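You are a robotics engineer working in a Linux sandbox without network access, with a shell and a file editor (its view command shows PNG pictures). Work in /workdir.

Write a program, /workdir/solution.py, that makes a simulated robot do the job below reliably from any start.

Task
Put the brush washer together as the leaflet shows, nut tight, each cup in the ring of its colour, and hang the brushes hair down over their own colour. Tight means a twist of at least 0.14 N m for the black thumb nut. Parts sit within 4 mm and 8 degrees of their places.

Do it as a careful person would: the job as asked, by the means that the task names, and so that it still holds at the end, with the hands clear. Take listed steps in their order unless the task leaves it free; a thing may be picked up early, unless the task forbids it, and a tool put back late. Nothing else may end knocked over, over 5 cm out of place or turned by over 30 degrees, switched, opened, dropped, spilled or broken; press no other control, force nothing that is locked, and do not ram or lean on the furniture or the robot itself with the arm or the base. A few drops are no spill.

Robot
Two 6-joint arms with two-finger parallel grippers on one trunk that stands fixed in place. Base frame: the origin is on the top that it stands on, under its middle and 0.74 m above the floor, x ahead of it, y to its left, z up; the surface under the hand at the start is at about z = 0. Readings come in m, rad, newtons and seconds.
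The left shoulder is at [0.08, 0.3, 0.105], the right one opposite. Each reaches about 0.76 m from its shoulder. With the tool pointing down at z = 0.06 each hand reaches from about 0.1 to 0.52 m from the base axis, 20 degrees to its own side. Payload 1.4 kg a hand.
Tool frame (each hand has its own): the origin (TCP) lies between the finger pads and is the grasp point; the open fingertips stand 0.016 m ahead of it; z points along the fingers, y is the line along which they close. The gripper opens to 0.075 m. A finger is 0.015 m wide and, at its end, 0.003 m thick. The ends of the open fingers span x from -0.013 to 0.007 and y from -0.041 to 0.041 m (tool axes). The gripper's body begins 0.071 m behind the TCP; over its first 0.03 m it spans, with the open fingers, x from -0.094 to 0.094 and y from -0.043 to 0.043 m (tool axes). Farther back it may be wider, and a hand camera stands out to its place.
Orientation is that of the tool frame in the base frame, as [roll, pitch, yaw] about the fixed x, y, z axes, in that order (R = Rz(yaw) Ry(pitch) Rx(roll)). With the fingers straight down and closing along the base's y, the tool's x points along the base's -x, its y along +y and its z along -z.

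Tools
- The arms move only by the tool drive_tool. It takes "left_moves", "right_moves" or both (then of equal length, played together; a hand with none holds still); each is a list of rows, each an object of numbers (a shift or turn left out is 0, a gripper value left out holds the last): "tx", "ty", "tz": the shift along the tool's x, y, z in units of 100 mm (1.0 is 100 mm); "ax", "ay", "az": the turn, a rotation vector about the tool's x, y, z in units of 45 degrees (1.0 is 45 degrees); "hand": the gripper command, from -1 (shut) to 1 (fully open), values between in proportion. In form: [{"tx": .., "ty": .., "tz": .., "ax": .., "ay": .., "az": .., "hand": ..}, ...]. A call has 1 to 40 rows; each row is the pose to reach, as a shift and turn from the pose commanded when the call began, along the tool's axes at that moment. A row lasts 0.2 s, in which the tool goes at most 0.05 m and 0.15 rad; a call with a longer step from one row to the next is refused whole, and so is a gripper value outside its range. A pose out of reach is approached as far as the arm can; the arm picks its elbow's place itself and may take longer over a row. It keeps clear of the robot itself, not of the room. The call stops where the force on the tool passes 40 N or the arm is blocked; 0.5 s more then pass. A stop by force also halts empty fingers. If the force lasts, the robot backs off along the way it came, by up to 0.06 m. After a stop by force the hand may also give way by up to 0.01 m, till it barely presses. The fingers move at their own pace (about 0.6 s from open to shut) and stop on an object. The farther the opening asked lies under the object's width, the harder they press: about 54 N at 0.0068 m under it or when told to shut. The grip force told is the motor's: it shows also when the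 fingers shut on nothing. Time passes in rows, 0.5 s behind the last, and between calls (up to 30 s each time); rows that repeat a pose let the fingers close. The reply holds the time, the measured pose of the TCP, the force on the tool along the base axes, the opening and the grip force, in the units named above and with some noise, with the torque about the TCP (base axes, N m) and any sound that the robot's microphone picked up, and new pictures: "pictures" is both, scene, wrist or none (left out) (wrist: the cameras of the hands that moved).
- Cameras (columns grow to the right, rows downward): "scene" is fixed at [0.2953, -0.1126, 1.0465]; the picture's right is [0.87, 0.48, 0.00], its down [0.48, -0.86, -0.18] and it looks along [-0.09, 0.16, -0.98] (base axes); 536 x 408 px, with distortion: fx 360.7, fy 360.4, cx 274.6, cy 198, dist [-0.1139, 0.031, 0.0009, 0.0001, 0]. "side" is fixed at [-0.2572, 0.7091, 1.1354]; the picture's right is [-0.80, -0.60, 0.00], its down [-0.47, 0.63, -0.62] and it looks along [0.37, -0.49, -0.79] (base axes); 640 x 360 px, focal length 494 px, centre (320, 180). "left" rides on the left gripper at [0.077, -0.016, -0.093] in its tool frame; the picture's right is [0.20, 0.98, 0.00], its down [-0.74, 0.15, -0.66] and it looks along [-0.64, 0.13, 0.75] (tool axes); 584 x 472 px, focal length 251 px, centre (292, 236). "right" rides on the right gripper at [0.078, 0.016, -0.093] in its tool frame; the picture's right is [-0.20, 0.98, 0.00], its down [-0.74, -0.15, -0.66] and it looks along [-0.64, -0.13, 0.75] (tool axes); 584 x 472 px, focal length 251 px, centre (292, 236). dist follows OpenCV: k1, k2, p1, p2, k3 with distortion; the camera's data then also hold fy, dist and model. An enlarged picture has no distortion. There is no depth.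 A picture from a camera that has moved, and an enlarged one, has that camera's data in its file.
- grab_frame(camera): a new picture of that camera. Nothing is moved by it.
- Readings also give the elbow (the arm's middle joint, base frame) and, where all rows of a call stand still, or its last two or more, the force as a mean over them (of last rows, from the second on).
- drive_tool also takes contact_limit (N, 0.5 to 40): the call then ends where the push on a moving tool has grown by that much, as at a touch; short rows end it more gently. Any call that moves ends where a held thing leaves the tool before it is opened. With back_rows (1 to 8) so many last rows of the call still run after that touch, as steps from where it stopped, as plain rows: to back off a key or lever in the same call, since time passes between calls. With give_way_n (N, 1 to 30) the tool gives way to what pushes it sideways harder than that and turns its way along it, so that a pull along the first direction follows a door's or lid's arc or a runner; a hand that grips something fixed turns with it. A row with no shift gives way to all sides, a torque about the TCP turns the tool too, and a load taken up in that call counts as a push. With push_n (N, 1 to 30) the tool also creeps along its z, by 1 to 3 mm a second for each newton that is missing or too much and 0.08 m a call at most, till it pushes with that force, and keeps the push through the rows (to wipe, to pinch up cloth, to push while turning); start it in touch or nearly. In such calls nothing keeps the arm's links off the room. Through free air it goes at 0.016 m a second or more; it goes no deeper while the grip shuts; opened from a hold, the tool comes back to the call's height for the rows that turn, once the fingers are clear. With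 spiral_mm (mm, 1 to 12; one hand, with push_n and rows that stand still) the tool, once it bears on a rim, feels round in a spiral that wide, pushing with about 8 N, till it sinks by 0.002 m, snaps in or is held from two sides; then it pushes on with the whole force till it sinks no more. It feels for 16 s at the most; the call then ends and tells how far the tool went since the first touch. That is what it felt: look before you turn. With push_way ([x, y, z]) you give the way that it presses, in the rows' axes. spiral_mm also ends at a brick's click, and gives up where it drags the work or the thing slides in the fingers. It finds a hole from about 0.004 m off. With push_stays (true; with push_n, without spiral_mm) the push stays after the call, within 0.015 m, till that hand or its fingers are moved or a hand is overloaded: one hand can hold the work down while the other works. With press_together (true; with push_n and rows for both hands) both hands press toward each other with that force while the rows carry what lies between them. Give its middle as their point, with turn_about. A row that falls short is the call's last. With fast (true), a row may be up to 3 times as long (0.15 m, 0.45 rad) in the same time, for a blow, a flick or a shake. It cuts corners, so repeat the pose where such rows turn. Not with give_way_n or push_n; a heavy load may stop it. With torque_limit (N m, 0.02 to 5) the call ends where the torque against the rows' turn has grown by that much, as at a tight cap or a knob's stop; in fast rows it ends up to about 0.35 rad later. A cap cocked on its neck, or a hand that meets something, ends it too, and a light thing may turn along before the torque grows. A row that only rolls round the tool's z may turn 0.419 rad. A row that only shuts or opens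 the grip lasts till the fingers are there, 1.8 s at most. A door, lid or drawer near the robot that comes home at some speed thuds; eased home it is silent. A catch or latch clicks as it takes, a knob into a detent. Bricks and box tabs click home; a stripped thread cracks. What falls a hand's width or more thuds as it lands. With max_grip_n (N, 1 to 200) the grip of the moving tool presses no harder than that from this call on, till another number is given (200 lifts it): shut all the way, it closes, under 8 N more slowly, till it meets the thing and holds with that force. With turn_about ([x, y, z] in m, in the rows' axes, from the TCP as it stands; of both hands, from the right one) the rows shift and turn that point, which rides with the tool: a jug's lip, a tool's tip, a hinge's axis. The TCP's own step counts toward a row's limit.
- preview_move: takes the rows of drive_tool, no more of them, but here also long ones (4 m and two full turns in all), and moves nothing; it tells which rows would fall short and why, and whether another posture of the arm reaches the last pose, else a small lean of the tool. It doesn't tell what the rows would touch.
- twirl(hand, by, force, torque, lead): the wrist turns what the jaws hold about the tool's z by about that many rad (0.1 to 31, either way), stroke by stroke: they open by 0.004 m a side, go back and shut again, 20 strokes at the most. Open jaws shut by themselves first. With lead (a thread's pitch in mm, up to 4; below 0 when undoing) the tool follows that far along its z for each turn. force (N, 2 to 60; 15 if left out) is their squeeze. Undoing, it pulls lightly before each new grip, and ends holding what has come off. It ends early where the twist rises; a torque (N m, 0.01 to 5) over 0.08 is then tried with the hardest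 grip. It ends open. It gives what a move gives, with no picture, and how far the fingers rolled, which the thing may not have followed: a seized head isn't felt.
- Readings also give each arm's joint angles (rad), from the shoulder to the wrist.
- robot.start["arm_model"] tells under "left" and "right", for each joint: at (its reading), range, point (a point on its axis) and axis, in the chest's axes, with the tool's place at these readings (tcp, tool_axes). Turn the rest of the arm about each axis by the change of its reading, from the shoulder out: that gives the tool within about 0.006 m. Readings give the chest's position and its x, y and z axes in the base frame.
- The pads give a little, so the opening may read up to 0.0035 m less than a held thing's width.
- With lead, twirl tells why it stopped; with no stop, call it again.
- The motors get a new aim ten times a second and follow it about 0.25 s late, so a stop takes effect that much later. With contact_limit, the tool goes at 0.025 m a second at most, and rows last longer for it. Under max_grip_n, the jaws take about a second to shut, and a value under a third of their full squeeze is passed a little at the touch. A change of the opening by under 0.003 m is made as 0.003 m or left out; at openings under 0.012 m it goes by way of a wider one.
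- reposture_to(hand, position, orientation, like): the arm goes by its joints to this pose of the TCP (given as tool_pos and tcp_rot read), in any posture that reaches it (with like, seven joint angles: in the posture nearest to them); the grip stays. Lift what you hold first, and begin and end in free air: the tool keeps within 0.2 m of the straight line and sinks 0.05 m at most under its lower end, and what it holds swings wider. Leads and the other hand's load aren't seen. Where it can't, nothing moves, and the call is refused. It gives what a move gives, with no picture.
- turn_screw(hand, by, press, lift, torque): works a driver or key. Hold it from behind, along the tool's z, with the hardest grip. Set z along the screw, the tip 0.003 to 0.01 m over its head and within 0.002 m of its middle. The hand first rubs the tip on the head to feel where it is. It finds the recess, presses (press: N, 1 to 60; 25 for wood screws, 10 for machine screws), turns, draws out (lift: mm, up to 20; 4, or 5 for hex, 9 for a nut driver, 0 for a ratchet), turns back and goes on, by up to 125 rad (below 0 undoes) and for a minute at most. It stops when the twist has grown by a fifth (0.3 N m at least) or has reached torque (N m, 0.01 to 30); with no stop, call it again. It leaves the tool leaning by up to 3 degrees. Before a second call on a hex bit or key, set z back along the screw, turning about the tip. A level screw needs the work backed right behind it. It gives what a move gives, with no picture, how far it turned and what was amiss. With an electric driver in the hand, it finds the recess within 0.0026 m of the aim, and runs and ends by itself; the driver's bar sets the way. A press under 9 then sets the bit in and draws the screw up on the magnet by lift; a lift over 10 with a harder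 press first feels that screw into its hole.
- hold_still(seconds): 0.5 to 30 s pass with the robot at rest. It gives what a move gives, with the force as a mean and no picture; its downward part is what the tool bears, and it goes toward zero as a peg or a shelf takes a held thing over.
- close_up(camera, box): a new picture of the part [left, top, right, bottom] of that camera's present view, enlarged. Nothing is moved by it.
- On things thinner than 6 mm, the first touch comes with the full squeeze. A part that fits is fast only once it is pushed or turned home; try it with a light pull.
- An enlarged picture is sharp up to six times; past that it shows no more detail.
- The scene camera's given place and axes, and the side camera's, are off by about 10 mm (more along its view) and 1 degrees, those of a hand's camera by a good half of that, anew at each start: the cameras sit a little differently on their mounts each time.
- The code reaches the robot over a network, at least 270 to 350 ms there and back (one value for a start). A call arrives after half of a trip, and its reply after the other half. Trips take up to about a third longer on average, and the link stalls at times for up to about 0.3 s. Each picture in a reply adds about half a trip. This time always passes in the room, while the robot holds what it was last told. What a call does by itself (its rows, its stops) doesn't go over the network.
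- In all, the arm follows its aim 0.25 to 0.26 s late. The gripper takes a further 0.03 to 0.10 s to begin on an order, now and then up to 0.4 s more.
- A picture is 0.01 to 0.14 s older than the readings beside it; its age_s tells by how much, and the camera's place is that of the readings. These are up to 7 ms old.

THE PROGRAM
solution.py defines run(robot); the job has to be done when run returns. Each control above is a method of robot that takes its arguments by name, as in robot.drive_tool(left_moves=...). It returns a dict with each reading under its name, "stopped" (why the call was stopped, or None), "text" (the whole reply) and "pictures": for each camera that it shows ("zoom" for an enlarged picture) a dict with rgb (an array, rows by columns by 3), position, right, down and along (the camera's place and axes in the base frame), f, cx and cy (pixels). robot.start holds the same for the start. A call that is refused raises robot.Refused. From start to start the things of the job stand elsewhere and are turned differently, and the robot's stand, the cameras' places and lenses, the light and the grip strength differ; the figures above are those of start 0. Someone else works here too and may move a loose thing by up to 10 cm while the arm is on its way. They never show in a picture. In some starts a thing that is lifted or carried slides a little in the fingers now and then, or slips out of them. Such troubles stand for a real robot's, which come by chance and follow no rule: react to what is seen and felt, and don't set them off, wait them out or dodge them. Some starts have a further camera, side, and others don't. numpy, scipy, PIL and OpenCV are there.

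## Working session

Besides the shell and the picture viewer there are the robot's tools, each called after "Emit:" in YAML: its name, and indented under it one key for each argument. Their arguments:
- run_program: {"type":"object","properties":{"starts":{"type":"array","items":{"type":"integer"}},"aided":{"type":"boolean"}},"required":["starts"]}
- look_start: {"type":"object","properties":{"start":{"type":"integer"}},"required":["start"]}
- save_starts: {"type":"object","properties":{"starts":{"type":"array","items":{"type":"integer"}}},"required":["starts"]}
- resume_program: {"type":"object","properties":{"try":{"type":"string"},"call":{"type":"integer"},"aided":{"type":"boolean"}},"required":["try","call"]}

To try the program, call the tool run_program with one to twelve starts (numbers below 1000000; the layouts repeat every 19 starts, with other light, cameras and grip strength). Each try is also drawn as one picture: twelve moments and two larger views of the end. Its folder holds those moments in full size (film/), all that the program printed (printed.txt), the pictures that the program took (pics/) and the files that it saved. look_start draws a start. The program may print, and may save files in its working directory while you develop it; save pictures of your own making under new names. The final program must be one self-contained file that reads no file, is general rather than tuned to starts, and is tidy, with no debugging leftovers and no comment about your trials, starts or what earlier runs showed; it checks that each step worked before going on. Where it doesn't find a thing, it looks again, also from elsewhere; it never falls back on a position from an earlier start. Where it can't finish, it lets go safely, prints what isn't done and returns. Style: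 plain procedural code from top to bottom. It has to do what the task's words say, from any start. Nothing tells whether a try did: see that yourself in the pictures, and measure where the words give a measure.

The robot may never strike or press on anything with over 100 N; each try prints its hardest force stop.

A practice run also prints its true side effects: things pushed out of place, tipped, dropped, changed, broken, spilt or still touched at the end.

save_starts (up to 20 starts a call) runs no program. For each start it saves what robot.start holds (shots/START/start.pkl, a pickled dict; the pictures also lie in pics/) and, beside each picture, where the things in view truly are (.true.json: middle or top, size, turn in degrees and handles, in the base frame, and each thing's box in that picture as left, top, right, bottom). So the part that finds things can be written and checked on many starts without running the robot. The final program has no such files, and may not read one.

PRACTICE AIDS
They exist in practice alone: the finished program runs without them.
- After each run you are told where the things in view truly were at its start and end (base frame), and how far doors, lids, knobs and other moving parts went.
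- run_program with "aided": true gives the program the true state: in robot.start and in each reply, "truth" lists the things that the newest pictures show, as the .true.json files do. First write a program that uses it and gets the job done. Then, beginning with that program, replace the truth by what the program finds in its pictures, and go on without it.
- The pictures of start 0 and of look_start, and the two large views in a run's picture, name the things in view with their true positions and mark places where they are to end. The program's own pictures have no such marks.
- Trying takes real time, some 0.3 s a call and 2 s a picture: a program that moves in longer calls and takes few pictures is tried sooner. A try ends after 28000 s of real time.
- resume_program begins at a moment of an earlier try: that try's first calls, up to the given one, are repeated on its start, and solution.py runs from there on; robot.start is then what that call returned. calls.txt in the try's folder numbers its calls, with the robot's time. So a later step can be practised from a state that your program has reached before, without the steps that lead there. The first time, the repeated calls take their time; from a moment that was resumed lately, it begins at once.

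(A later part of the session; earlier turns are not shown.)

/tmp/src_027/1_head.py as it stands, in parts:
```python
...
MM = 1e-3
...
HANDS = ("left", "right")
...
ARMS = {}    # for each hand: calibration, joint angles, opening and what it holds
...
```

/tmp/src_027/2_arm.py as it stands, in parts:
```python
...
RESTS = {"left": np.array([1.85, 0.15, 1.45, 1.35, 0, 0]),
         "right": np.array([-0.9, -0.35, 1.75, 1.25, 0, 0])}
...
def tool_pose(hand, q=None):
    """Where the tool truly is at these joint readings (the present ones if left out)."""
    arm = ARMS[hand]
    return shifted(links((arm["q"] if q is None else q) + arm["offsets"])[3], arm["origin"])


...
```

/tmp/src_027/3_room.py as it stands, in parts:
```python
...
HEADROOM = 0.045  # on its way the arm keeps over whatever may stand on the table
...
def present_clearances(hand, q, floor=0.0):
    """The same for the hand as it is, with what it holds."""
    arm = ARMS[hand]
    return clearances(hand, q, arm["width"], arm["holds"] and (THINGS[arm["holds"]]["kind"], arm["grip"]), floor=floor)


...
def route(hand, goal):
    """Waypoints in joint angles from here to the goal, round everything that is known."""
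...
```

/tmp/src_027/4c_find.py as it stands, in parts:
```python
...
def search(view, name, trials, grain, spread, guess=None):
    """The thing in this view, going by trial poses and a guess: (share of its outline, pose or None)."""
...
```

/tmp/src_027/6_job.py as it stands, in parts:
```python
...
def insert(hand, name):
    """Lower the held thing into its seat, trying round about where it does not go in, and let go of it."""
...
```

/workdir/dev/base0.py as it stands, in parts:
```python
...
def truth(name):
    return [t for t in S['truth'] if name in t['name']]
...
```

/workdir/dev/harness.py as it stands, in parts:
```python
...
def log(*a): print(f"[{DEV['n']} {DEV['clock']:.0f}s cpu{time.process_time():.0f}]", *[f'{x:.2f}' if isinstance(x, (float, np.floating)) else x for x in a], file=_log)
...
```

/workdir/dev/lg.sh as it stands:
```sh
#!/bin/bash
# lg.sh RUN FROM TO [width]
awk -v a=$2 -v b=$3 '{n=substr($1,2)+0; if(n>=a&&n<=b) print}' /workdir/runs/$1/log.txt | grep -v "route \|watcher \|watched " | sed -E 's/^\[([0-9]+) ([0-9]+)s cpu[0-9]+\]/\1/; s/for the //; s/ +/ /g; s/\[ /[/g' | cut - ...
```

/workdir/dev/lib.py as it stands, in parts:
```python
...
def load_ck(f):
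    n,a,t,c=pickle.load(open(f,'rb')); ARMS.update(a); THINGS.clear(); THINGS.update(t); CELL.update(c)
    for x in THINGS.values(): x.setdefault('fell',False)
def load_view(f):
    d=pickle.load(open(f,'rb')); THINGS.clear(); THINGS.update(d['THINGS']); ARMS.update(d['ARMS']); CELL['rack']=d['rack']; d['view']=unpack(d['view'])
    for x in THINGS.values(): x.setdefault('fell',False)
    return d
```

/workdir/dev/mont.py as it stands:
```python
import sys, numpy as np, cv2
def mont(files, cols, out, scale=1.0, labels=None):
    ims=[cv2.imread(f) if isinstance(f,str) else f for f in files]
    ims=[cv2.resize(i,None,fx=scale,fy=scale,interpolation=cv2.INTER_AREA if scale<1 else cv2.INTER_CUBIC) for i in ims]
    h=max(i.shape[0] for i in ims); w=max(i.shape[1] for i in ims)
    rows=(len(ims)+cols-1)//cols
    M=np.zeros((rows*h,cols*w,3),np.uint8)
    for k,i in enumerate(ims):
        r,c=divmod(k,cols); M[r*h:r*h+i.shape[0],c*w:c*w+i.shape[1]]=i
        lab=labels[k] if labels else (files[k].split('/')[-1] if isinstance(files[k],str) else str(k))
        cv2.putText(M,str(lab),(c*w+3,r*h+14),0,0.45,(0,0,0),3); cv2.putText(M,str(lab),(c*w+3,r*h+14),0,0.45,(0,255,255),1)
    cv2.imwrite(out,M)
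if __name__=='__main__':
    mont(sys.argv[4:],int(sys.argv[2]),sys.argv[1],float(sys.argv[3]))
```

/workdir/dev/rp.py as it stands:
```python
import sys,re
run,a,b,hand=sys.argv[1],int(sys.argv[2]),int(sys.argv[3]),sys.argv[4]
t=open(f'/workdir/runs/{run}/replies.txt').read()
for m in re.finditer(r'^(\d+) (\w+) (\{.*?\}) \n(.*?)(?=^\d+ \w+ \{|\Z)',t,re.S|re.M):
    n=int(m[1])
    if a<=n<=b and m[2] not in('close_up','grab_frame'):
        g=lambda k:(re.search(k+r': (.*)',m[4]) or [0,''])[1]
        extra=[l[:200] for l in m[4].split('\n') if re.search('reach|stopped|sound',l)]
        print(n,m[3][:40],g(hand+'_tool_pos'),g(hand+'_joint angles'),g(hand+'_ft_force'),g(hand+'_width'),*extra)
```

```bash
cd /workdir; grep -c "meet the other arm" runs/*/replies.txt | grep -v ":0"; cat > /tmp/a.py <<'E'
import sys,os; sys.path.insert(0,'/workdir/dev')
from lib import *
def dev_note(*a): print(*a)
load_ck('/workdir/runs/027_start23/ck0190.pkl')
for h in HANDS: print(h,ARMS[h]['q'],ARMS[h]['watches'],ARMS[h]['holds'],present_clearances(h,ARMS[h]['q'][None],HEADROOM)/MM, present_clearances(h,RESTS[h][None],HEADROOM)/MM, tool_pose(h)[:3,3])
for h in HANDS:
    t=time.time()
    try: print(route(h,RESTS[h]))
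    except Trouble as e: print(e)
    print(time.time()-t)
d=load_view('/workdir/runs/027_start23/s0160_held0.pkl')
for h in HANDS: print(h,ARMS[h]['q'],present_clearances(h,ARMS[h]['q'][None],HEADROOM)/MM)
E
timeout 300 python3 /tmp/a.py; grep -n "watcher\|route" runs/027_start23/log.txt | tail -12
```

```text
runs/022_start0/replies.txt:18
runs/027_start23/replies.txt:26
left [ 0.18 -0.11  2.06  1.33 -0.83  1.63] False None [[30.   47.26 30.   30.   91.3  -4.35]] [[30.   85.49 30.   30.   79.82 26.13]] [0.29 0.24 0.11]
right [ 1.46  0.9   1.11  1.32 -0.72 -1.27] False red cup [[  6.32 -22.07  30.    -4.28  97.06  -4.35]] [[ 30.    93.98  30.    30.    65.73 436.88]] [0.25 0.1  0.05]
there is no free way to the pose
6.495332717895508
there is no free way to the pose
9.592432022094727
left [ 0.18 -0.11  2.05  1.33 -0.83  1.62] [[30.   47.5  30.   30.   91.36 -1.15]]
right [ 1.46  0.9   1.14  1.27 -0.71 -1.28] [[-15.15 -31.84  30.    -4.2   99.88  -1.15]]
24:[52 129s cpu21] route left 9 3
26:[55 140s cpu22] watcher 90 0.42
44:[77 196s cpu26] route right 104 4
46:[80 207s cpu26] watcher 0 0.00
47:[80 207s cpu26] watcher 0 0.00
48:[80 207s cpu26] watcher 0 0.00
52:[87 214s cpu26] watcher 1 0.47
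53:[87 214s cpu26] route left 10 2
82:[128 278s cpu28] route left 6 2
84:[130 286s cpu29] route right 175 3
86:[133 303s cpu30] watcher 0 0.00
87:[133 303s cpu30] watcher 2 0.25
```

View /workdir/runs/027_start23/film.png

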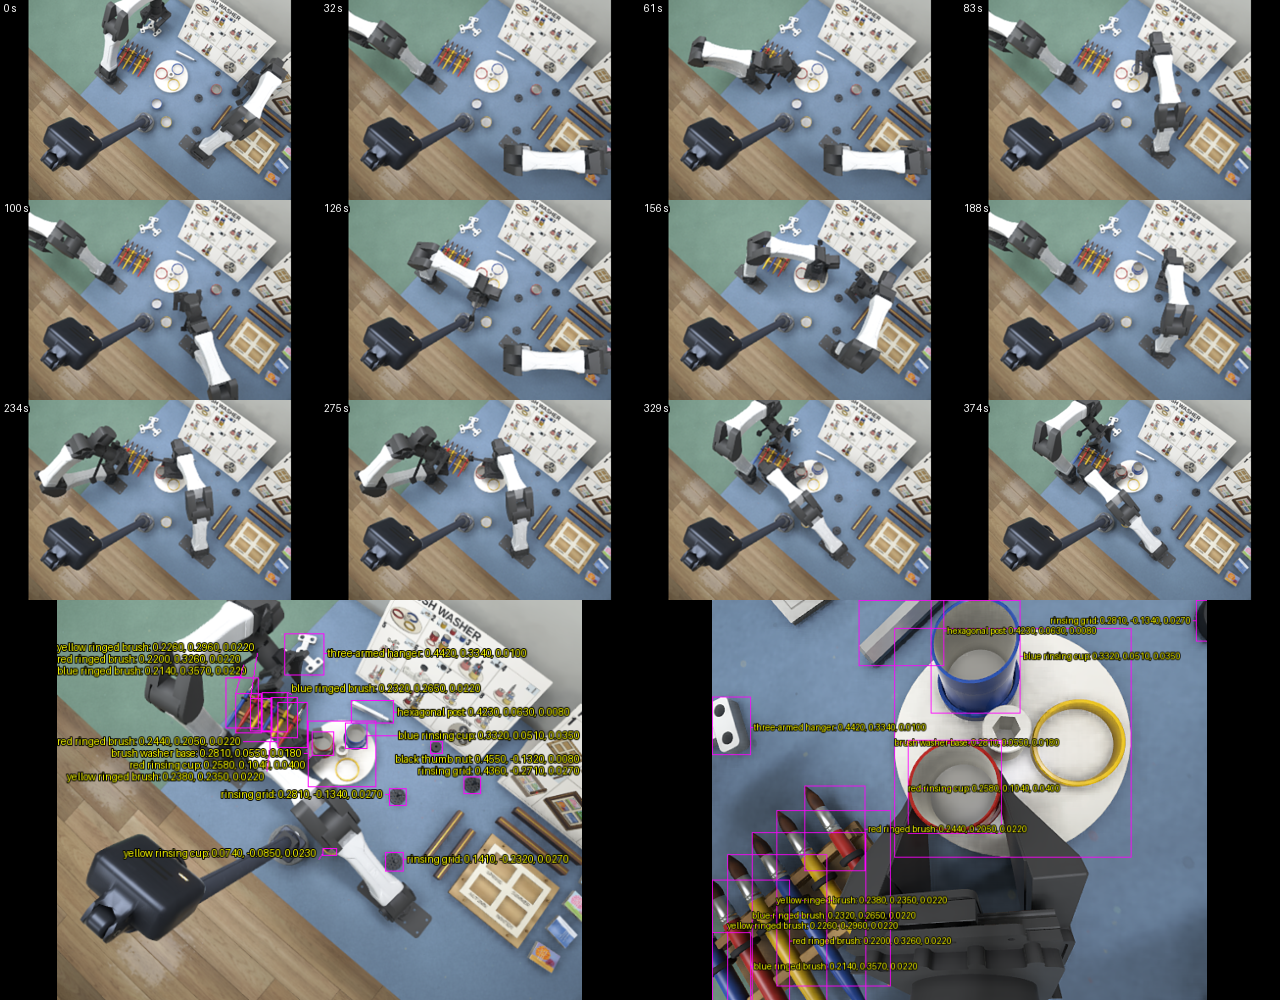

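```bash
cd /workdir; grep -n "TROUBLE\|MARK\|stop " runs/027_start13/log.txt | sed -E 's/^[0-9]+:\[([0-9]+) [^]]*\]/\1/' | awk '$1>230' | grep -v "torque" | cut -c1-260 | head -50
```

```text
249 MARK fit in the post
257 MARK holding post
286 MARK fit in the hanger
298 MARK holding hanger
316 MARK fit in the nut
325 MARK holding nut
328   stop right None F [ 0.  -0.4  0.5] lag [  -3.8   38.9   -5.9  -58.8  -24.8 -134. ] ["right hand out of reach, approached as far as the arm can: row 21 (row 21: the arm would meet the robot's body; short by 0.011 m and 0.122 rad)"]
329   stop right None F [ 0.8 -0.7  0.4] lag [-144.9  -60.1   18.4   56.2   63.1   55.1] ["right hand out of reach, approached as far as the arm can: row 1 (row 1: the arm would meet the robot's body; short by 0.006 m and 0.052 rad)"]
329 TROUBLE nut the right arm was stopped on its way: the arm fell short
329 MARK fit in the nut
334 MARK holding nut
357 MARK tighten the nut
427 MARK fit in the first blue brush
434 MARK holding first blue brush
462 MARK fit in the second blue brush
471 MARK holding second blue brush
478 MARK fit in the second blue brush
485 MARK holding second blue brush
504 MARK fit in the first red brush
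514 MARK holding first red brush
541 TROUBLE first red brush the first red brush is not in its seat
541 MARK fit in the first red brush
558 TROUBLE first red brush no hand can take the first red brush
558 MARK fit in the first red brush
560 TROUBLE first red brush no hand can take the first red brush
560 MARK fit in the first red brush
572 TROUBLE first red brush no hand can take the first red brush
572 MARK fit in the first red brush
589 TROUBLE first red brush no hand can take the first red brush
589 MARK fit in the first red brush
608 TROUBLE first red brush the pose is out of reach
608 MARK fit in the first red brush
610 TROUBLE first red brush the first red brush is not where it was
610 MARK fit in the first red brush
615 TROUBLE first red brush the first red brush is not where it was
615 MARK fit in the first red brush
618 TROUBLE first red brush no hand can take the first red brush
618 MARK fit in the first red brush
621 TROUBLE first red brush the first red brush is not where it was
621 MARK fit in the first red brush
633   stop right None F [  5.3 -11.4   5.5] lag [ 57.7  60.    3.6 -33.1 103.6 -31.6] []
634   stop right None F [1.1 2.6 1.2] lag [ -53.4  -93.3   -8.2   52.5 -104.8   29.5] []
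634 TROUBLE first red brush the right arm was stopped on its way: the arm fell short
634 MARK fit in the first red brush
638 TROUBLE first red brush no hand can take the first red brush
```

View /workdir/runs/027_start13/film.png

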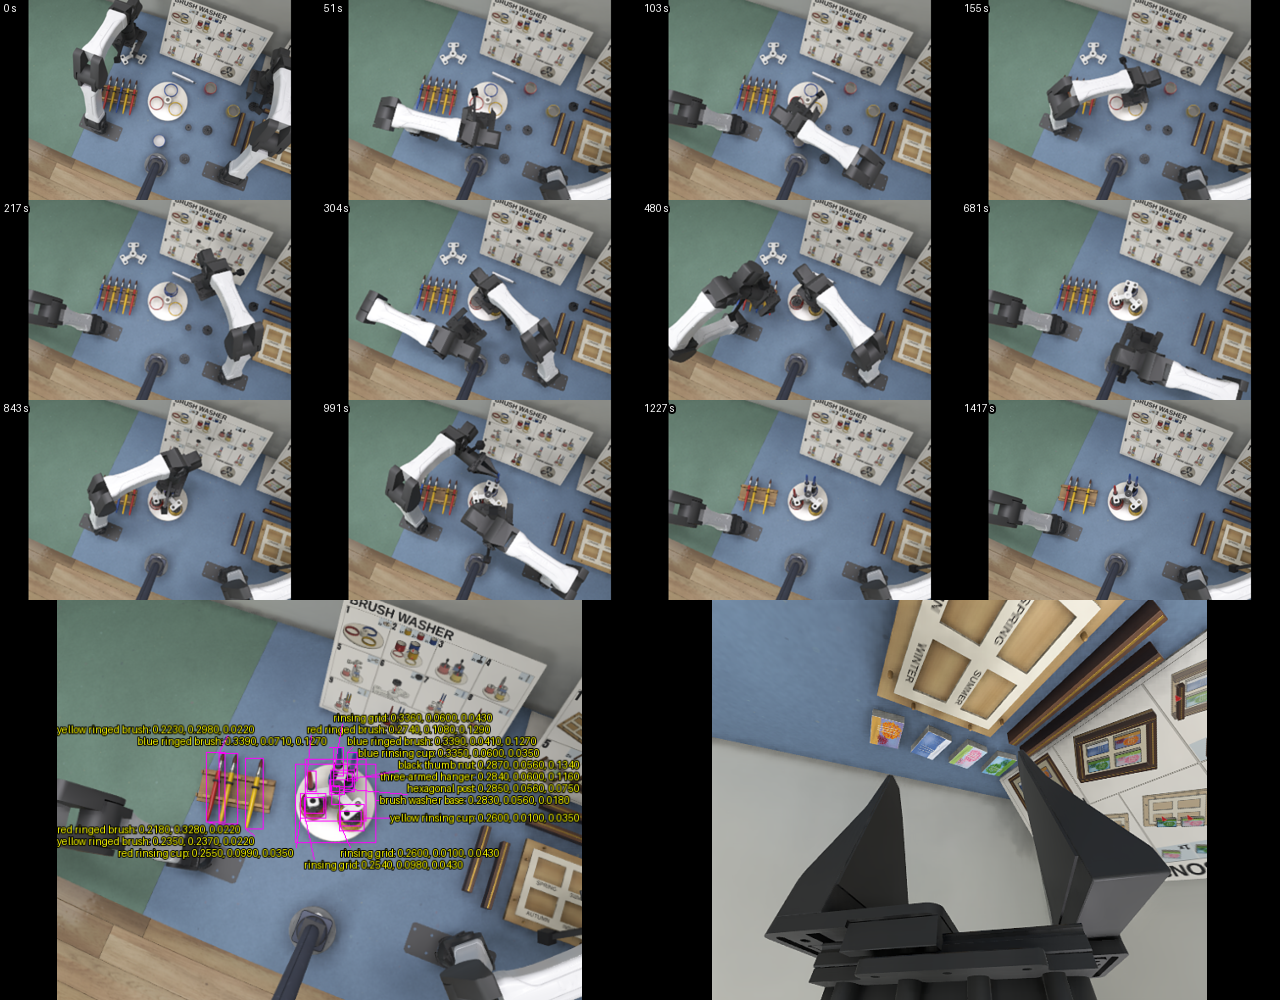

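```bash
cd /workdir; dev/lg.sh 027_start13 456 462 170;  dev/lg.sh 027_start13 498 542 170; cat dev/tl.py; python3 dev/tl.py 027_start13 "nut" 330 | head -20;  python3 dev/tl.py 027_start13 "post" 270 | head -20
```

```text
458 lowered first blue brush [1.6 -0.3 -0.2] [1.1 -0.1 1.1]
459 clear left 0.00 65.00 [4.8 111. 30. 30. 114.6 71.5 30. 118.1 30. 30. 74.8 108.5]
461 seen base 0.75 moved [1. -1.6 -3.8] [-0.1 -0. 0.2] err[1.3 -4.1 -4.4] tilt0
462 checked first blue brush 2 0.91 [-1.3 -1.5 0.4 1.3] rel[2. 2.1 1.6] tilt1
462 MARK fit in the second blue brush
500 lowered second blue brush [3.1 0.8 1. ] [0.6 -0.6 2.2]
501 clear left 0.00 65.00 [4.6 105.6 30. 30. 112.6 75.5 30. 121.6 30. 30. 91.3 107.2]
503 seen base 0.77 moved [3.6 2.6 1.7] [0. -0.2 0.1] err[0.9 -3.5 -2.7] tilt0
504 checked second blue brush 2 0.85 [-0.2 0.3 1.2 1.5] rel[1.1 2.4 1.9] tilt1
504 MARK fit in the first red brush
507 seen first red brush 0.92 moved [0.5 -1.9 -0.4] [0.4 -0.1 0. ] err[-0.4 -3.5 -1.2] tilt90
512 gripped first red brush left 10.20 [0.6 -0.1 0.6 -0. -0.1 0.1] tilt/lean [-14.6 0. ]
514 held first red brush 1 0.93 [0.4 -0.2 -0.4 0. 0.1 -0. ] rel[-2.2 -0.4 2.8] tilt90 mytilt 89.03
514 MARK holding first red brush
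520 held first red brush 2 0.75 [1.9 -0.1 -2.5 0.4 0.5 -0. ] rel[2.4 3.2 1.5] tilt2 mytilt 2.10
520 checked hanger 2 0.91 [0.4 0.4 -0. 0.9] rel[0.6 1.5 0.1] tilt1
520 over first red brush [-1.2 0.6 -10.9 -0.2 2.1 0.8]
524 held first red brush 2 0.79 [-0.7 1. -0.1 0. -0.1 0. ] rel[2. 2.8 1.1] tilt1 mytilt 0.44
524 checked hanger 2 0.85 [0. -0.1 -0.1 -0. ] rel[0.7 1.4 0. ] tilt1
524 over first red brush [-1.3 -1.2 1.4 0.3 0.4 -0.1]
526 twist -0.91
530 lowered first red brush [-0.2 -0.7 -1.8] [0.8 1.4 1.9]
531 clear left 0.00 65.00 [3.8 62.9 30. 30. 93.9 102.1 30. 64.5 30. 30. 48.6 146.4]
533 seen base 0.71 moved [4.6 2.1 -2.2] [0.2 0.2 0.1] err[6.3 -2.7 -4.9] tilt0
534 checked first red brush 2 0.51 [-5.2 -1.1 0.9 2.5] rel[1.2 1.3 1.9] tilt1
537 seen base 0.73 moved [-7.9 -2.6 1.6] [-0.1 -0. -0.9] err[-1.6 -5.3 -3.3] tilt0
537 checked first red brush 1 0.08 [-0.4 -0.2 -0.1 1.8] rel[5.7 2.2 0.9] tilt1
539 seen base 0.78 moved [2.1 0.5 3.1] [0.1 0.1 0.5] err[0.5 -4.8 -0.2] tilt0
539 checked first red brush 1 0.20 [0.2 0.3 0.1 2.2] rel[6.6 3.1 1.2] tilt1
541 seen base 0.76 moved [1.2 1.6 -4. ] [0.1 -0. -0.3] err[1.7 -3.3 -4.2] tilt0
541 checked first red brush 1 0.88 [-2.6 -3.7 -0. 1.5] rel[2.8 -0. 1.2] tilt1
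541 TROUBLE first red brush the first red brush is not in its seat
541 MARK fit in the first red brush
import json,sys
last={}
for l in open(f'/workdir/runs/{sys.argv[1]}/truth.txt'):
    n,T=json.loads(l)
    for t in T:
        if sys.argv[2] in t['name'] and n>=int(sys.argv[3]):
            v=(t['centre'],t['yaw'],t['tilt'])
            if v not in last.setdefault(t['name'],[]): print(n,t['name'],v); last[t['name']]=last[t['name']][-(1 if 'brush'==t['name'][-5:] else 0) or len(last[t['name']]):]+[v]
330 black thumb nut ([0.091, 0.597, 0.153], -153.0, 9)
331 black thumb nut ([-0.012, 0.583, 0.15], -126.0, 10)
335 black thumb nut ([0.356, 0.145, 0.165], 55.0, 0)
336 black thumb nut ([0.288, 0.053, 0.167], 28.0, 2)
341 black thumb nut ([0.283, 0.056, 0.15], 28.0, 1)
342 black thumb nut ([0.282, 0.056, 0.155], 27.0, 1)
343 black thumb nut ([0.281, 0.055, 0.151], 27.0, 1)
344 black thumb nut ([0.281, 0.055, 0.15], 27.0, 1)
347 black thumb nut ([0.281, 0.055, 0.153], 27.0, 1)
351 black thumb nut ([0.283, 0.056, 0.146], 27.0, 2)
352 black thumb nut ([0.284, 0.057, 0.149], 28.0, 1)
353 black thumb nut ([0.282, 0.057, 0.14], 28.0, 1)
354 black thumb nut ([0.284, 0.056, 0.14], 28.0, 0)
363 black thumb nut ([0.283, 0.057, 0.14], 27.0, 1)
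364 black thumb nut ([0.282, 0.054, 0.14], -144.0, 1)
365 black thumb nut ([0.283, 0.056, 0.14], -144.0, 0)
367 black thumb nut ([0.283, 0.057, 0.14], -144.0, 1)
368 black thumb nut ([0.282, 0.055, 0.139], 45.0, 1)
369 black thumb nut ([0.283, 0.056, 0.139], 46.0, 0)
371 black thumb nut ([0.283, 0.057, 0.139], 46.0, 1)
270 hexagonal post ([0.281, 0.055, 0.1], -26.0, 1)
273 hexagonal post ([0.281, 0.053, 0.101], -27.0, 1)
274 hexagonal post ([0.282, 0.057, 0.108], -27.0, 2)
275 hexagonal post ([0.282, 0.057, 0.103], -27.0, 2)
276 hexagonal post ([0.282, 0.056, 0.108], -27.0, 2)
277 hexagonal post ([0.282, 0.057, 0.104], -27.0, 2)
279 hexagonal post ([0.282, 0.056, 0.104], -27.0, 2)
281 hexagonal post ([0.282, 0.055, 0.089], -26.0, 1)
282 hexagonal post ([0.282, 0.056, 0.075], -26.0, 1)
283 hexagonal post ([0.283, 0.056, 0.075], -26.0, 0)
312 hexagonal post ([0.284, 0.056, 0.075], -26.0, 0)
313 hexagonal post ([0.283, 0.056, 0.075], -26.0, 0)
351 hexagonal post ([0.284, 0.056, 0.075], -26.0, 1)
352 hexagonal post ([0.283, 0.056, 0.075], -26.0, 0)
353 hexagonal post ([0.283, 0.057, 0.075], -26.0, 1)
354 hexagonal post ([0.283, 0.056, 0.075], -26.0, 0)
363 hexagonal post ([0.283, 0.056, 0.075], -26.0, 1)
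364 hexagonal post ([0.283, 0.055, 0.075], -29.0, 1)
365 hexagonal post ([0.283, 0.056, 0.075], -28.0, 0)
367 hexagonal post ([0.283, 0.057, 0.075], -28.0, 1)
```

```bash
cd /workdir; python3 dev/tl.py 027_start13 "nut" 410 | head -20;  python3 dev/tl.py 027_start13 "post" 410 | head -20; for s in 8 12 13 14 15 16 17 18 22 24; do python3 - $s <<'E'
import json,sys,numpy as np
last={}
for l in open(f'/workdir/runs/027_start{sys.argv[1]}/truth.txt'):
    n,T=json.loads(l)
    for t in T: last[t['name']]=t
b=np.array(last['brush washer base']['centre'])
print(sys.argv[1],[(k[-4:],((np.array(last[k]['centre'])-b)*1000).round().tolist()[:2],last[k]['tilt']) for k in ('hexagonal post','black thumb nut')], 'twist',(last['three-armed hanger']['yaw']-last['brush washer base']['yaw']+60)%120-60)
E
done; cd runs/027_start13; python3 ../../dev/mont.py /tmp/m.png 3 0.7 v0534_check0* v0534_check1* v0537_check0* v0539_check0* v0541_check0* v0533_seen*
```

```text
410 black thumb nut ([0.283, 0.056, 0.135], 141.0, 0)
411 black thumb nut ([0.283, 0.058, 0.135], 142.0, 1)
412 black thumb nut ([0.283, 0.056, 0.134], 28.0, 0)
416 black thumb nut ([0.283, 0.057, 0.134], 28.0, 1)
417 black thumb nut ([0.283, 0.056, 0.134], 26.0, 0)
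421 black thumb nut ([0.283, 0.055, 0.134], 27.0, 0)
422 black thumb nut ([0.283, 0.055, 0.134], 25.0, 0)
423 black thumb nut ([0.283, 0.056, 0.134], 25.0, 0)
457 black thumb nut ([0.283, 0.056, 0.134], 26.0, 0)
496 black thumb nut ([0.282, 0.055, 0.134], 27.0, 1)
497 black thumb nut ([0.281, 0.055, 0.134], 27.0, 1)
498 black thumb nut ([0.28, 0.054, 0.134], 28.0, 2)
500 black thumb nut ([0.28, 0.054, 0.134], 27.0, 2)
501 black thumb nut ([0.284, 0.056, 0.134], 28.0, 0)
525 black thumb nut ([0.283, 0.056, 0.134], 28.0, 0)
526 black thumb nut ([0.284, 0.056, 0.134], 28.0, 0)
527 black thumb nut ([0.284, 0.056, 0.134], 29.0, 0)
528 black thumb nut ([0.283, 0.056, 0.134], 29.0, 0)
529 black thumb nut ([0.284, 0.056, 0.134], 29.0, 0)
530 black thumb nut ([0.283, 0.056, 0.134], 29.0, 0)
410 hexagonal post ([0.283, 0.056, 0.075], -28.0, 0)
411 hexagonal post ([0.283, 0.057, 0.075], -27.0, 1)
412 hexagonal post ([0.283, 0.056, 0.075], -30.0, 0)
416 hexagonal post ([0.283, 0.056, 0.075], -29.0, 1)
417 hexagonal post ([0.283, 0.056, 0.075], -30.0, 0)
421 hexagonal post ([0.283, 0.055, 0.075], -29.0, 0)
422 hexagonal post ([0.283, 0.056, 0.075], -29.0, 0)
457 hexagonal post ([0.283, 0.056, 0.075], -28.0, 0)
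496 hexagonal post ([0.282, 0.055, 0.075], -27.0, 1)
498 hexagonal post ([0.282, 0.055, 0.075], -26.0, 2)
500 hexagonal post ([0.282, 0.055, 0.075], -27.0, 2)
501 hexagonal post ([0.283, 0.056, 0.075], -26.0, 0)
502 hexagonal post ([0.284, 0.056, 0.075], -26.0, 0)
525 hexagonal post ([0.283, 0.056, 0.075], -26.0, 0)
527 hexagonal post ([0.284, 0.056, 0.075], -25.0, 0)
528 hexagonal post ([0.283, 0.056, 0.075], -25.0, 0)
529 hexagonal post ([0.284, 0.056, 0.075], -25.0, 0)
530 hexagonal post ([0.283, 0.056, 0.075], -25.0, 0)
633 hexagonal post ([0.279, 0.064, 0.08], -26.0, 8)
634 hexagonal post ([0.285, 0.056, 0.075], -26.0, 2)
8 [('post', [0.0, 0.0], 0), (' nut', [0.0, 0.0], 0)] twist 2.0
12 [('post', [0.0, 0.0], 0), (' nut', [0.0, 0.0], 0)] twist 0.0
13 [('post', [2.0, 0.0], 2), (' nut', [4.0, 0.0], 2)] twist -4.0
14 [('post', [0.0, 0.0], 0), (' nut', [0.0, 0.0], 0)] twist 3.0
15 [('post', [-1.0, 0.0], 0), (' nut', [-1.0, 0.0], 0)] twist 0.0
16 [('post', [0.0, 0.0], 0), (' nut', [0.0, 0.0], 0)] twist -3.0
17 [('post', [0.0, 0.0], 0), (' nut', [0.0, 0.0], 0)] twist 0.0
18 [('post', [0.0, 0.0], 0), (' nut', [0.0, 0.0], 0)] twist 0.0
22 [('post', [0.0, 0.0], 0), (' nut', [0.0, 0.0], 0)] twist 1.0
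24 [('post', [0.0, 0.0], 0), (' nut', [-1.0, 0.0], 0)] twist -2.0
```

View /tmp/m.png

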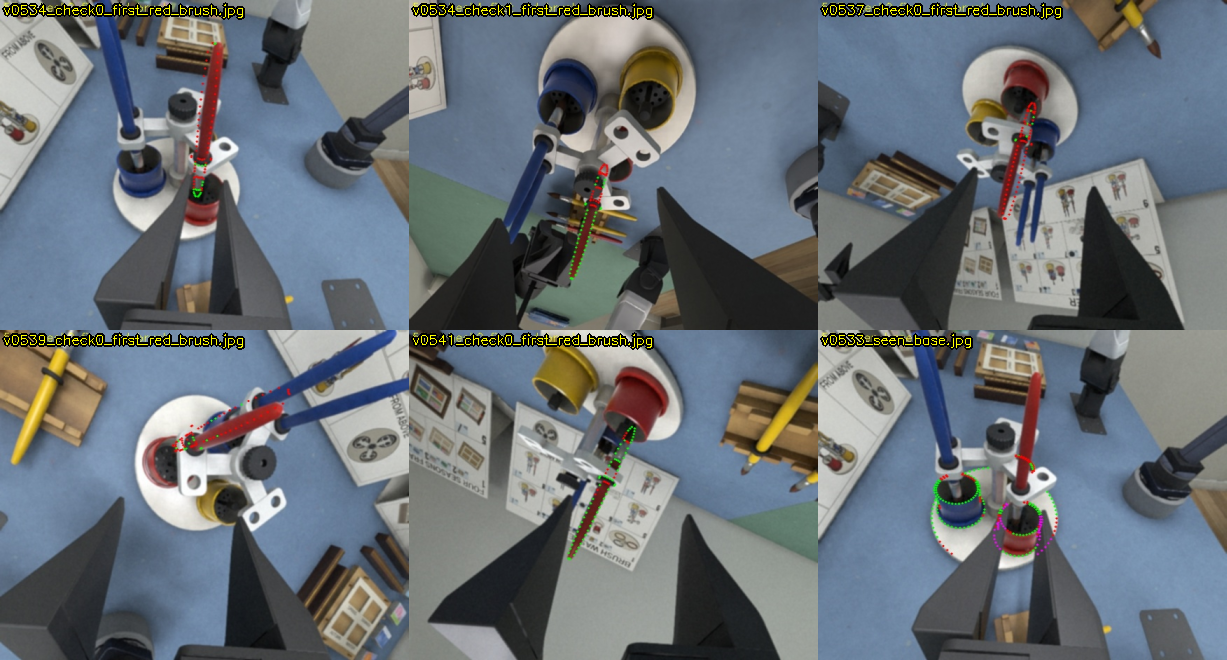

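```bash
cd /workdir; cat > /tmp/a.py <<'E'
import glob,re,numpy as np,collections
R=collections.defaultdict(list)
for f in glob.glob('/workdir/runs/02[67]_start*/log.txt'):
    L=open(f).read().split('\n')
    for i,l in enumerate(L):
        m=re.search(r'checked (.*?) (\d) ([\d.]+) \[(.*?)\]',l)
        if m and ' over ' not in L[i+1]:
            k=m[1].split()[0] if m[1].startswith('grid') else m[1].split()[-1]; o=np.array(m[4].split(),float)
            R[k].append((float(m[3]),np.linalg.norm(o[:3]),abs(o[2]),o[3],int(m[2]),f.split('/')[3]+l.split()[0]))
for k,v in R.items():
    a=np.array([x[:5] for x in v]); print(k,len(v),'share',np.percentile(a[:,0],[0,5,25,50]).round(2),'off',np.percentile(a[:,1],[50,90,97,100]).round(1),'z',np.percentile(a[:,2],[50,90,100]).round(1),'tilt',np.percentile(a[:,3],[50,90,100]).round(1),'1view',(a[:,4]==1).sum(),[x[5] for x in v if x[0]<.45 or x[1]>4])
E
python3 /tmp/a.py; grep -h TROUBLE runs/02[67]_start*/log.txt | sed -E 's/^\[[^]]*\] TROUBLE //' | sed -E 's/(first|second|blue|red|yellow) //g' | sort | uniq -c | sort -rn
```

```text
cup 55 share [0.71 0.74 0.77 0.79] off [0.9 1.8 2.2 2.2] z [0.2 1.3 1.8] tilt [0.8 3.3 5. ] 1view 4 []
grid 55 share [0.46 0.52 0.6  0.69] off [1.3 2.1 2.9 4.3] z [0.6 1.  3.4] tilt [1.1 1.8 3.3] 1view 2 ['026_start4[257']
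post 17 share [0.74 0.76 0.8  0.83] off [0.5 0.8 1.  1.1] z [0.4 0.7 1. ] tilt [0.8 1.3 1.5] 1view 1 []
hanger 17 share [0.72 0.84 0.9  0.91] off [0.8 1.4 1.7 1.8] z [0.2 0.9 1.7] tilt [0.5 0.9 1. ] 1view 1 []
nut 34 share [0.59 0.65 0.87 0.96] off [1.1 2.  2.5 2.6] z [0.5 1.5 1.9] tilt [1.5 2.1 2.5] 1view 17 []
brush 102 share [0.08 0.61 0.75 0.8 ] off [2.2 4.  4.5 5.4] z [0.7 2.2 3.7] tilt [1.9 2.9 4.5] 1view 20 ['027_start14[501', '027_start24[472', '026_start6[503', '027_start22[567', '027_start13[534', '027_start13[537', '027_start13[539', '027_start13[541', '027_start12[446', '026_start5[447', '026_start5[450', '026_start11[469']
     13 cup there is no free way to the pose
     11 post there is no place to lay the post down
     11 cup the fingers met something on their way down to the cup
     10 brush the right arm was stopped on its way: the arm fell short
      9 brush the fingers have not got the brush
      6 brush no hand can take the brush
      5 brush the washer is not where it was
      5 brush the brush is not where it was
      2 left there is no free way to the pose
      2 grid for the cup the washer is not where it was
      2 grid for the cup the grid for the cup does not go into its seat
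      2 cup the cup is not where it was
      2 cup the cup has slipped out of the fingers
      2 cup the cup does not go into its seat
      2 brush the pose is out of reach
      2 brush the fingers met something on their way down to the brush
      1 post the post has slipped out of the fingers
      1 nut the right arm was stopped on its way: the arm fell short
      1 grid for the cup the grid for the cup is not where it was
      1 grid for the cup the grid for the cup has slipped out of the fingers
      1 brush the brush is not in its seat
      1 brush the brush has been moved
```

```bash
cd /workdir; for s in 8 18 22 24 12 16; do echo "== $s"; grep -n "TROUBLE\|robot's body" runs/027_start$s/log.txt | sed -E 's/^[0-9]+:\[([0-9]+) [^]]*\]/\1/' | cut -c1-230; done
```

```text
== 8
420 TROUBLE second blue brush the pose is out of reach
== 18
52 TROUBLE blue cup the blue cup has slipped out of the fingers
448 TROUBLE second blue brush the fingers met something on their way down to the second blue brush
526 TROUBLE second red brush the second red brush is not where it was
== 22
191 TROUBLE grid for the red cup the grid for the red cup does not go into its seat
== 24
223 TROUBLE post the post has slipped out of the fingers
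521 TROUBLE first yellow brush the fingers met something on their way down to the first yellow brush
== 12
120 TROUBLE yellow cup the yellow cup is not where it was
538   stop left None F [0.8 0.7 0.1] lag [-25.7  20.4 -27.   62.6 -23.9 -54.2] ["left hand out of reach, approached as far as the arm can: row 7 (row 7: the arm would meet the robot's body; short by 0.006 m and 0.0 rad)"]
== 16
444   stop left None F [-0.5  0.9  0.3] lag [-12.9   6.7  11.8 -19.3  -6.8 -15.9] ["left hand out of reach, approached as far as the arm can: row 8 (row 8: the arm would meet the robot's body; short by 0.003 m and 0.0 rad)"]
```

```bash
cd /workdir; dev/lg.sh 027_start8 412 428 170; echo; dev/lg.sh 027_start18 440 462 170; python3 dev/rp.py 027_start18 442 448 left; echo; dev/lg.sh 027_start24 514 530 170;  python3 dev/rp.py 027_start24 515 521 left; echo; dev/lg.sh 027_start18 520 532 170; echo;  dev/lg.sh 027_start12 116 128 170
```

```text
413 gripped second blue brush left 10.30 [1.5 0.7 1. -0.2 0.2 -0.3] tilt/lean [-9.6 0. ]
415 held second blue brush 1 0.75 [-0.5 -0.1 1.2 0.1 -0. 0. ] rel[5.2 -0.8 -0.2] tilt90 mytilt 89.81
415 MARK holding second blue brush
420 held second blue brush 2 0.81 [0.1 1.2 3.6 0.4 0.2 -0. ] rel[0.9 1. 1.8] tilt0 mytilt 0.38
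420 checked hanger 2 0.95 [0.8 0.1 0.3 7.4] rel[0.6 0.7 1.3] tilt0
420 over second blue brush [1.1 -5.3 -17.9 -0.2 0.3 7.3]
420 TROUBLE second blue brush the pose is out of reach
420 MARK fit in the second blue brush
421 MARK holding second blue brush
426 held second blue brush 2 0.88 [2.3 -0.9 -0.1 -0.2 0.1 0. ] rel[1.5 1.3 1.3] tilt0 mytilt 0.59
426 checked hanger 2 0.96 [-0.2 0.3 -0.4 0.1] rel[0.4 1. 0.9] tilt0
426 over second blue brush [1.3 0.9 -14.6 -0.6 -0.2 -0. ]

448 TROUBLE second blue brush the fingers met something on their way down to the second blue brush
448 MARK fit in the second blue brush
451 seen second blue brush 0.96 moved [-9.9 -0.7 4.3] [0.2 0.3 -0. ] err[-1.9 1.7 -0.8] tilt90
454 gripped second blue brush left 9.20 [-1.2 1.2 1.6 -0.5 -0.3 -0.1] tilt/lean [19.8 0. ]
456 held second blue brush 1 0.88 [-1.2 0.1 -0.9 -0.4 -0.5 -0. ] rel[-0.5 1.4 2.5] tilt90 mytilt 89.35
456 MARK holding second blue brush
462 held second blue brush 2 0.85 [-2.3 2.1 0.6 -0.2 0.1 0. ] rel[2.3 2.6 1.9] tilt0 mytilt 0.43
462 checked hanger 2 0.88 [1. -0.7 0.7 -1.6] rel[-0. 1.6 1.4] tilt2
462 over second blue brush [-0.1 3.6 -14.7 -0.1 0.4 -1.6]
442 {'left_moves': 1} [0.1629, 0.5213, 0.0375] [-1.321, -0.154, 0.0, 2.328, 0.822, 1.054, -1.34] [-3.3, 1.1, 9.2] 0.0238
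443 {'left_moves': 2} [0.1628, 0.5215, 0.0371] [-1.323, -0.157, 0.0, 2.334, 0.815, 1.052, -1.337] [-3.4, 0.1, 14.2] 0.0239
444 {'left_moves': 1} [0.1631, 0.5215, 0.0373] [-1.323, -0.157, 0.0, 2.334, 0.815, 1.051, -1.339] [-3.0, 0.3, 11.2] 0.0238
445 {'left_moves': 2} [0.1635, 0.5217, 0.0368] [-1.321, -0.157, 0.0, 2.335, 0.813, 1.051, -1.337] [-3.6, -0.3, 15.5] 0.0239
446 {'left_moves': 1} [0.1637, 0.5217, 0.0369] [-1.321, -0.157, 0.0, 2.335, 0.812, 1.049, -1.337] [-2.9, -1.2, 14.6] 0.0239
447 {'left_moves': 2} [0.1639, 0.5219, 0.0367] [-1.321, -0.157, 0.0, 2.335, 0.81, 1.049, -1.337] [-5.6, -0.5, 19.2] 0.0239
448 {'left_moves': 8} [0.1643, 0.5195, 0.085] [-1.307, -0.209, 0.0, 2.176, 1.03, 1.063, -1.344] [-0.5, -0.4, -1.8] 0.0238

521 TROUBLE first yellow brush the fingers met something on their way down to the first yellow brush
521 MARK fit in the first yellow brush
524 seen first yellow brush 0.97 moved [2.5 -2.6 0.9] [-0.1 0.2 -0. ] err[4.9 0.2 4.8] tilt90
527 gripped first yellow brush right 10.10 [-0.1 -2.4 -1.2 0.1 0.2 0.1] tilt/lean [-4. -36.]
529 held first yellow brush 1 0.91 [0.9 -0.4 3.3 -0.1 1.2 0. ] rel[8. -2.5 0.4] tilt90 mytilt 91.12
529 MARK holding first yellow brush
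515 {'right_moves': 1} [-0.0247, 0.597, 0.1745] [-1.852, 0.15, 0.0, 1.45, 1.349, 1.567, 0.0] [-0.3, -0.5, -0.3] 0.0212
516 {'right_moves': 2} [-0.0247, 0.5971, 0.1745] [-1.852, 0.15, 0.0, 1.45, 1.349, 1.567, 0.0] [0.0, -1.1, -0.6] 0.0212
517 {'right_moves': 1} [-0.0247, 0.5971, 0.1745] [-1.852, 0.15, 0.0, 1.449, 1.349, 1.567, 0.0] [0.2, -0.9, -0.7] 0.0212
518 {'right_moves': 2} [-0.0248, 0.5971, 0.1745] [-1.852, 0.15, 0.0, 1.449, 1.349, 1.567, 0.0] [0.3, -1.2, -0.6] 0.0212
519 {'right_moves': 1} [-0.0248, 0.5971, 0.1746] [-1.852, 0.15, 0.0, 1.449, 1.349, 1.567, 0.0] [0.5, -1.3, 0.2] 0.0212
520 {'right_moves': 2} [-0.0251, 0.5972, 0.1745] [-1.852, 0.152, 0.0, 1.449, 1.349, 1.567, 0.0] [-0.5, -0.4, -0.1] 0.0212
521 {'right_moves': 8} [-0.0251, 0.5972, 0.1745] [-1.852, 0.152, 0.0, 1.449, 1.349, 1.567, 0.0] [0.4, -1.2, -0.7] 0.0212

524 seen second red brush 0.69 moved [0. 0. 0.] [0. 0. -0.] err[148.8 -15.8 -89.5] tilt2
526 TROUBLE second red brush the second red brush is not where it was
526 MARK fit in the second red brush

120 TROUBLE yellow cup the yellow cup is not where it was
120 MARK fit in the yellow cup
122 seen yellow cup 0.99 moved [0. 0. 0.] [-0. 0. -0.] err[-0.5 -4.6 -0.5] tilt0
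124 seen yellow cup 0.94 moved [-0.2 1.7 2.8] [-0.2 0. 0. ] err[-0.6 -2.9 2.3] tilt0
127 gripped yellow cup right 52.50 [-1.5 -1.6 2.4 0.7 -0.1 -0.3] tilt/lean [-7.8 0.1]
```

```bash
cd /workdir; dev/lg.sh 027_start18 436 441 170; dev/lg.sh 027_start24 505 514 170; python3 dev/rp.py 027_start24 512 521 right; grep -h "survey missing" runs/02[67]_start*/log.txt | sed 's/.*missing//' | sort | uniq -c; cd runs; python3 ../dev/mont.py /tmp/m.png 3 0.7 $(ls 027_start18/v04[34]*seen*brush* | head -1) $(ls 027_start24/v051*seen*brush* | head -1) 027_start18/v0524_seen* 027_start18/v0526_trouble.jpg 027_start12/v0120_trouble.jpg 027_start24/v0524_seen*
```

```text
437 seen second blue brush 0.94 moved [0. 0. 0.] [-0. 0. 0.] err[1.3 9.2 -12.5] tilt90
439 seen second blue brush 0.76 moved [8.8 -6.7 6.8] [0.2 -0.4 0. ] err[10. 1.9 -5.4] tilt90
505 seen base 0.68 moved [-0.5 5.1 8. ] [0. -0. 0.2] err[-3.3 0.3 5.6] tilt0
506 checked second red brush 2 0.85 [-2.8 -0.7 0.4 2.5] rel[1.1 -0.5 2.3] tilt3
506 MARK fit in the first yellow brush
512 seen first yellow brush 0.97 moved [-0.5 -1.5 5.2] [0.1 -0.2 0. ] err[1.3 1.5 4. ] tilt90
513 {'right_moves': 2} [0.2167, 0.2418, 0.0672] [1.297, 0.649, 0.0, 1.335, 0.595, 1.34, -1.702] [-1.4, -4.2, -1.1] 0.0241
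514 {'right_moves': 8} [0.2219, 0.2695, 0.0355] [1.306, 0.785, 0.0, 1.239, 0.539, 1.353, -1.689] [-1.9, -3.2, 0.6] 0.0241
515 {'right_moves': 1} [0.2237, 0.2689, 0.0359] [1.299, 0.784, 0.0, 1.241, 0.539, 1.344, -1.707] [0.9, 4.5, 0.2] 0.0238
516 {'right_moves': 2} [0.2226, 0.27, 0.0347] [1.304, 0.791, 0.0, 1.234, 0.541, 1.354, -1.696] [-0.8, -3.5, 1.4] 0.0241
517 {'right_moves': 1} [0.2252, 0.2693, 0.0353] [1.299, 0.782, 0.0, 1.25, 0.525, 1.349, -1.702] [0.4, 3.1, 0.6] 0.0238
518 {'right_moves': 2} [0.2223, 0.2708, 0.0345] [1.304, 0.789, 0.0, 1.239, 0.532, 1.347, -1.7] [0.2, -3.7, 0.2] 0.0241
519 {'right_moves': 1} [0.2242, 0.2698, 0.0352] [1.3, 0.784, 0.0, 1.246, 0.525, 1.347, -1.7] [1.0, 5.9, 2.2] 0.0238
520 {'right_moves': 2} [0.2228, 0.2704, 0.0342] [1.302, 0.789, 0.0, 1.241, 0.531, 1.347, -1.7] [-0.8, -2.8, 1.4] 0.0241
521 {'right_moves': 8} [0.2174, 0.2289, 0.072] [1.286, 0.604, 0.0, 1.381, 0.609, 1.332, -1.717] [1.3, 3.6, -0.6] 0.0241
      1  ['blue cup']
      1  ['second blue brush', 'second red brush', 'second yellow brush']
      1  ['second blue brush', 'second red brush']
     17  []
```

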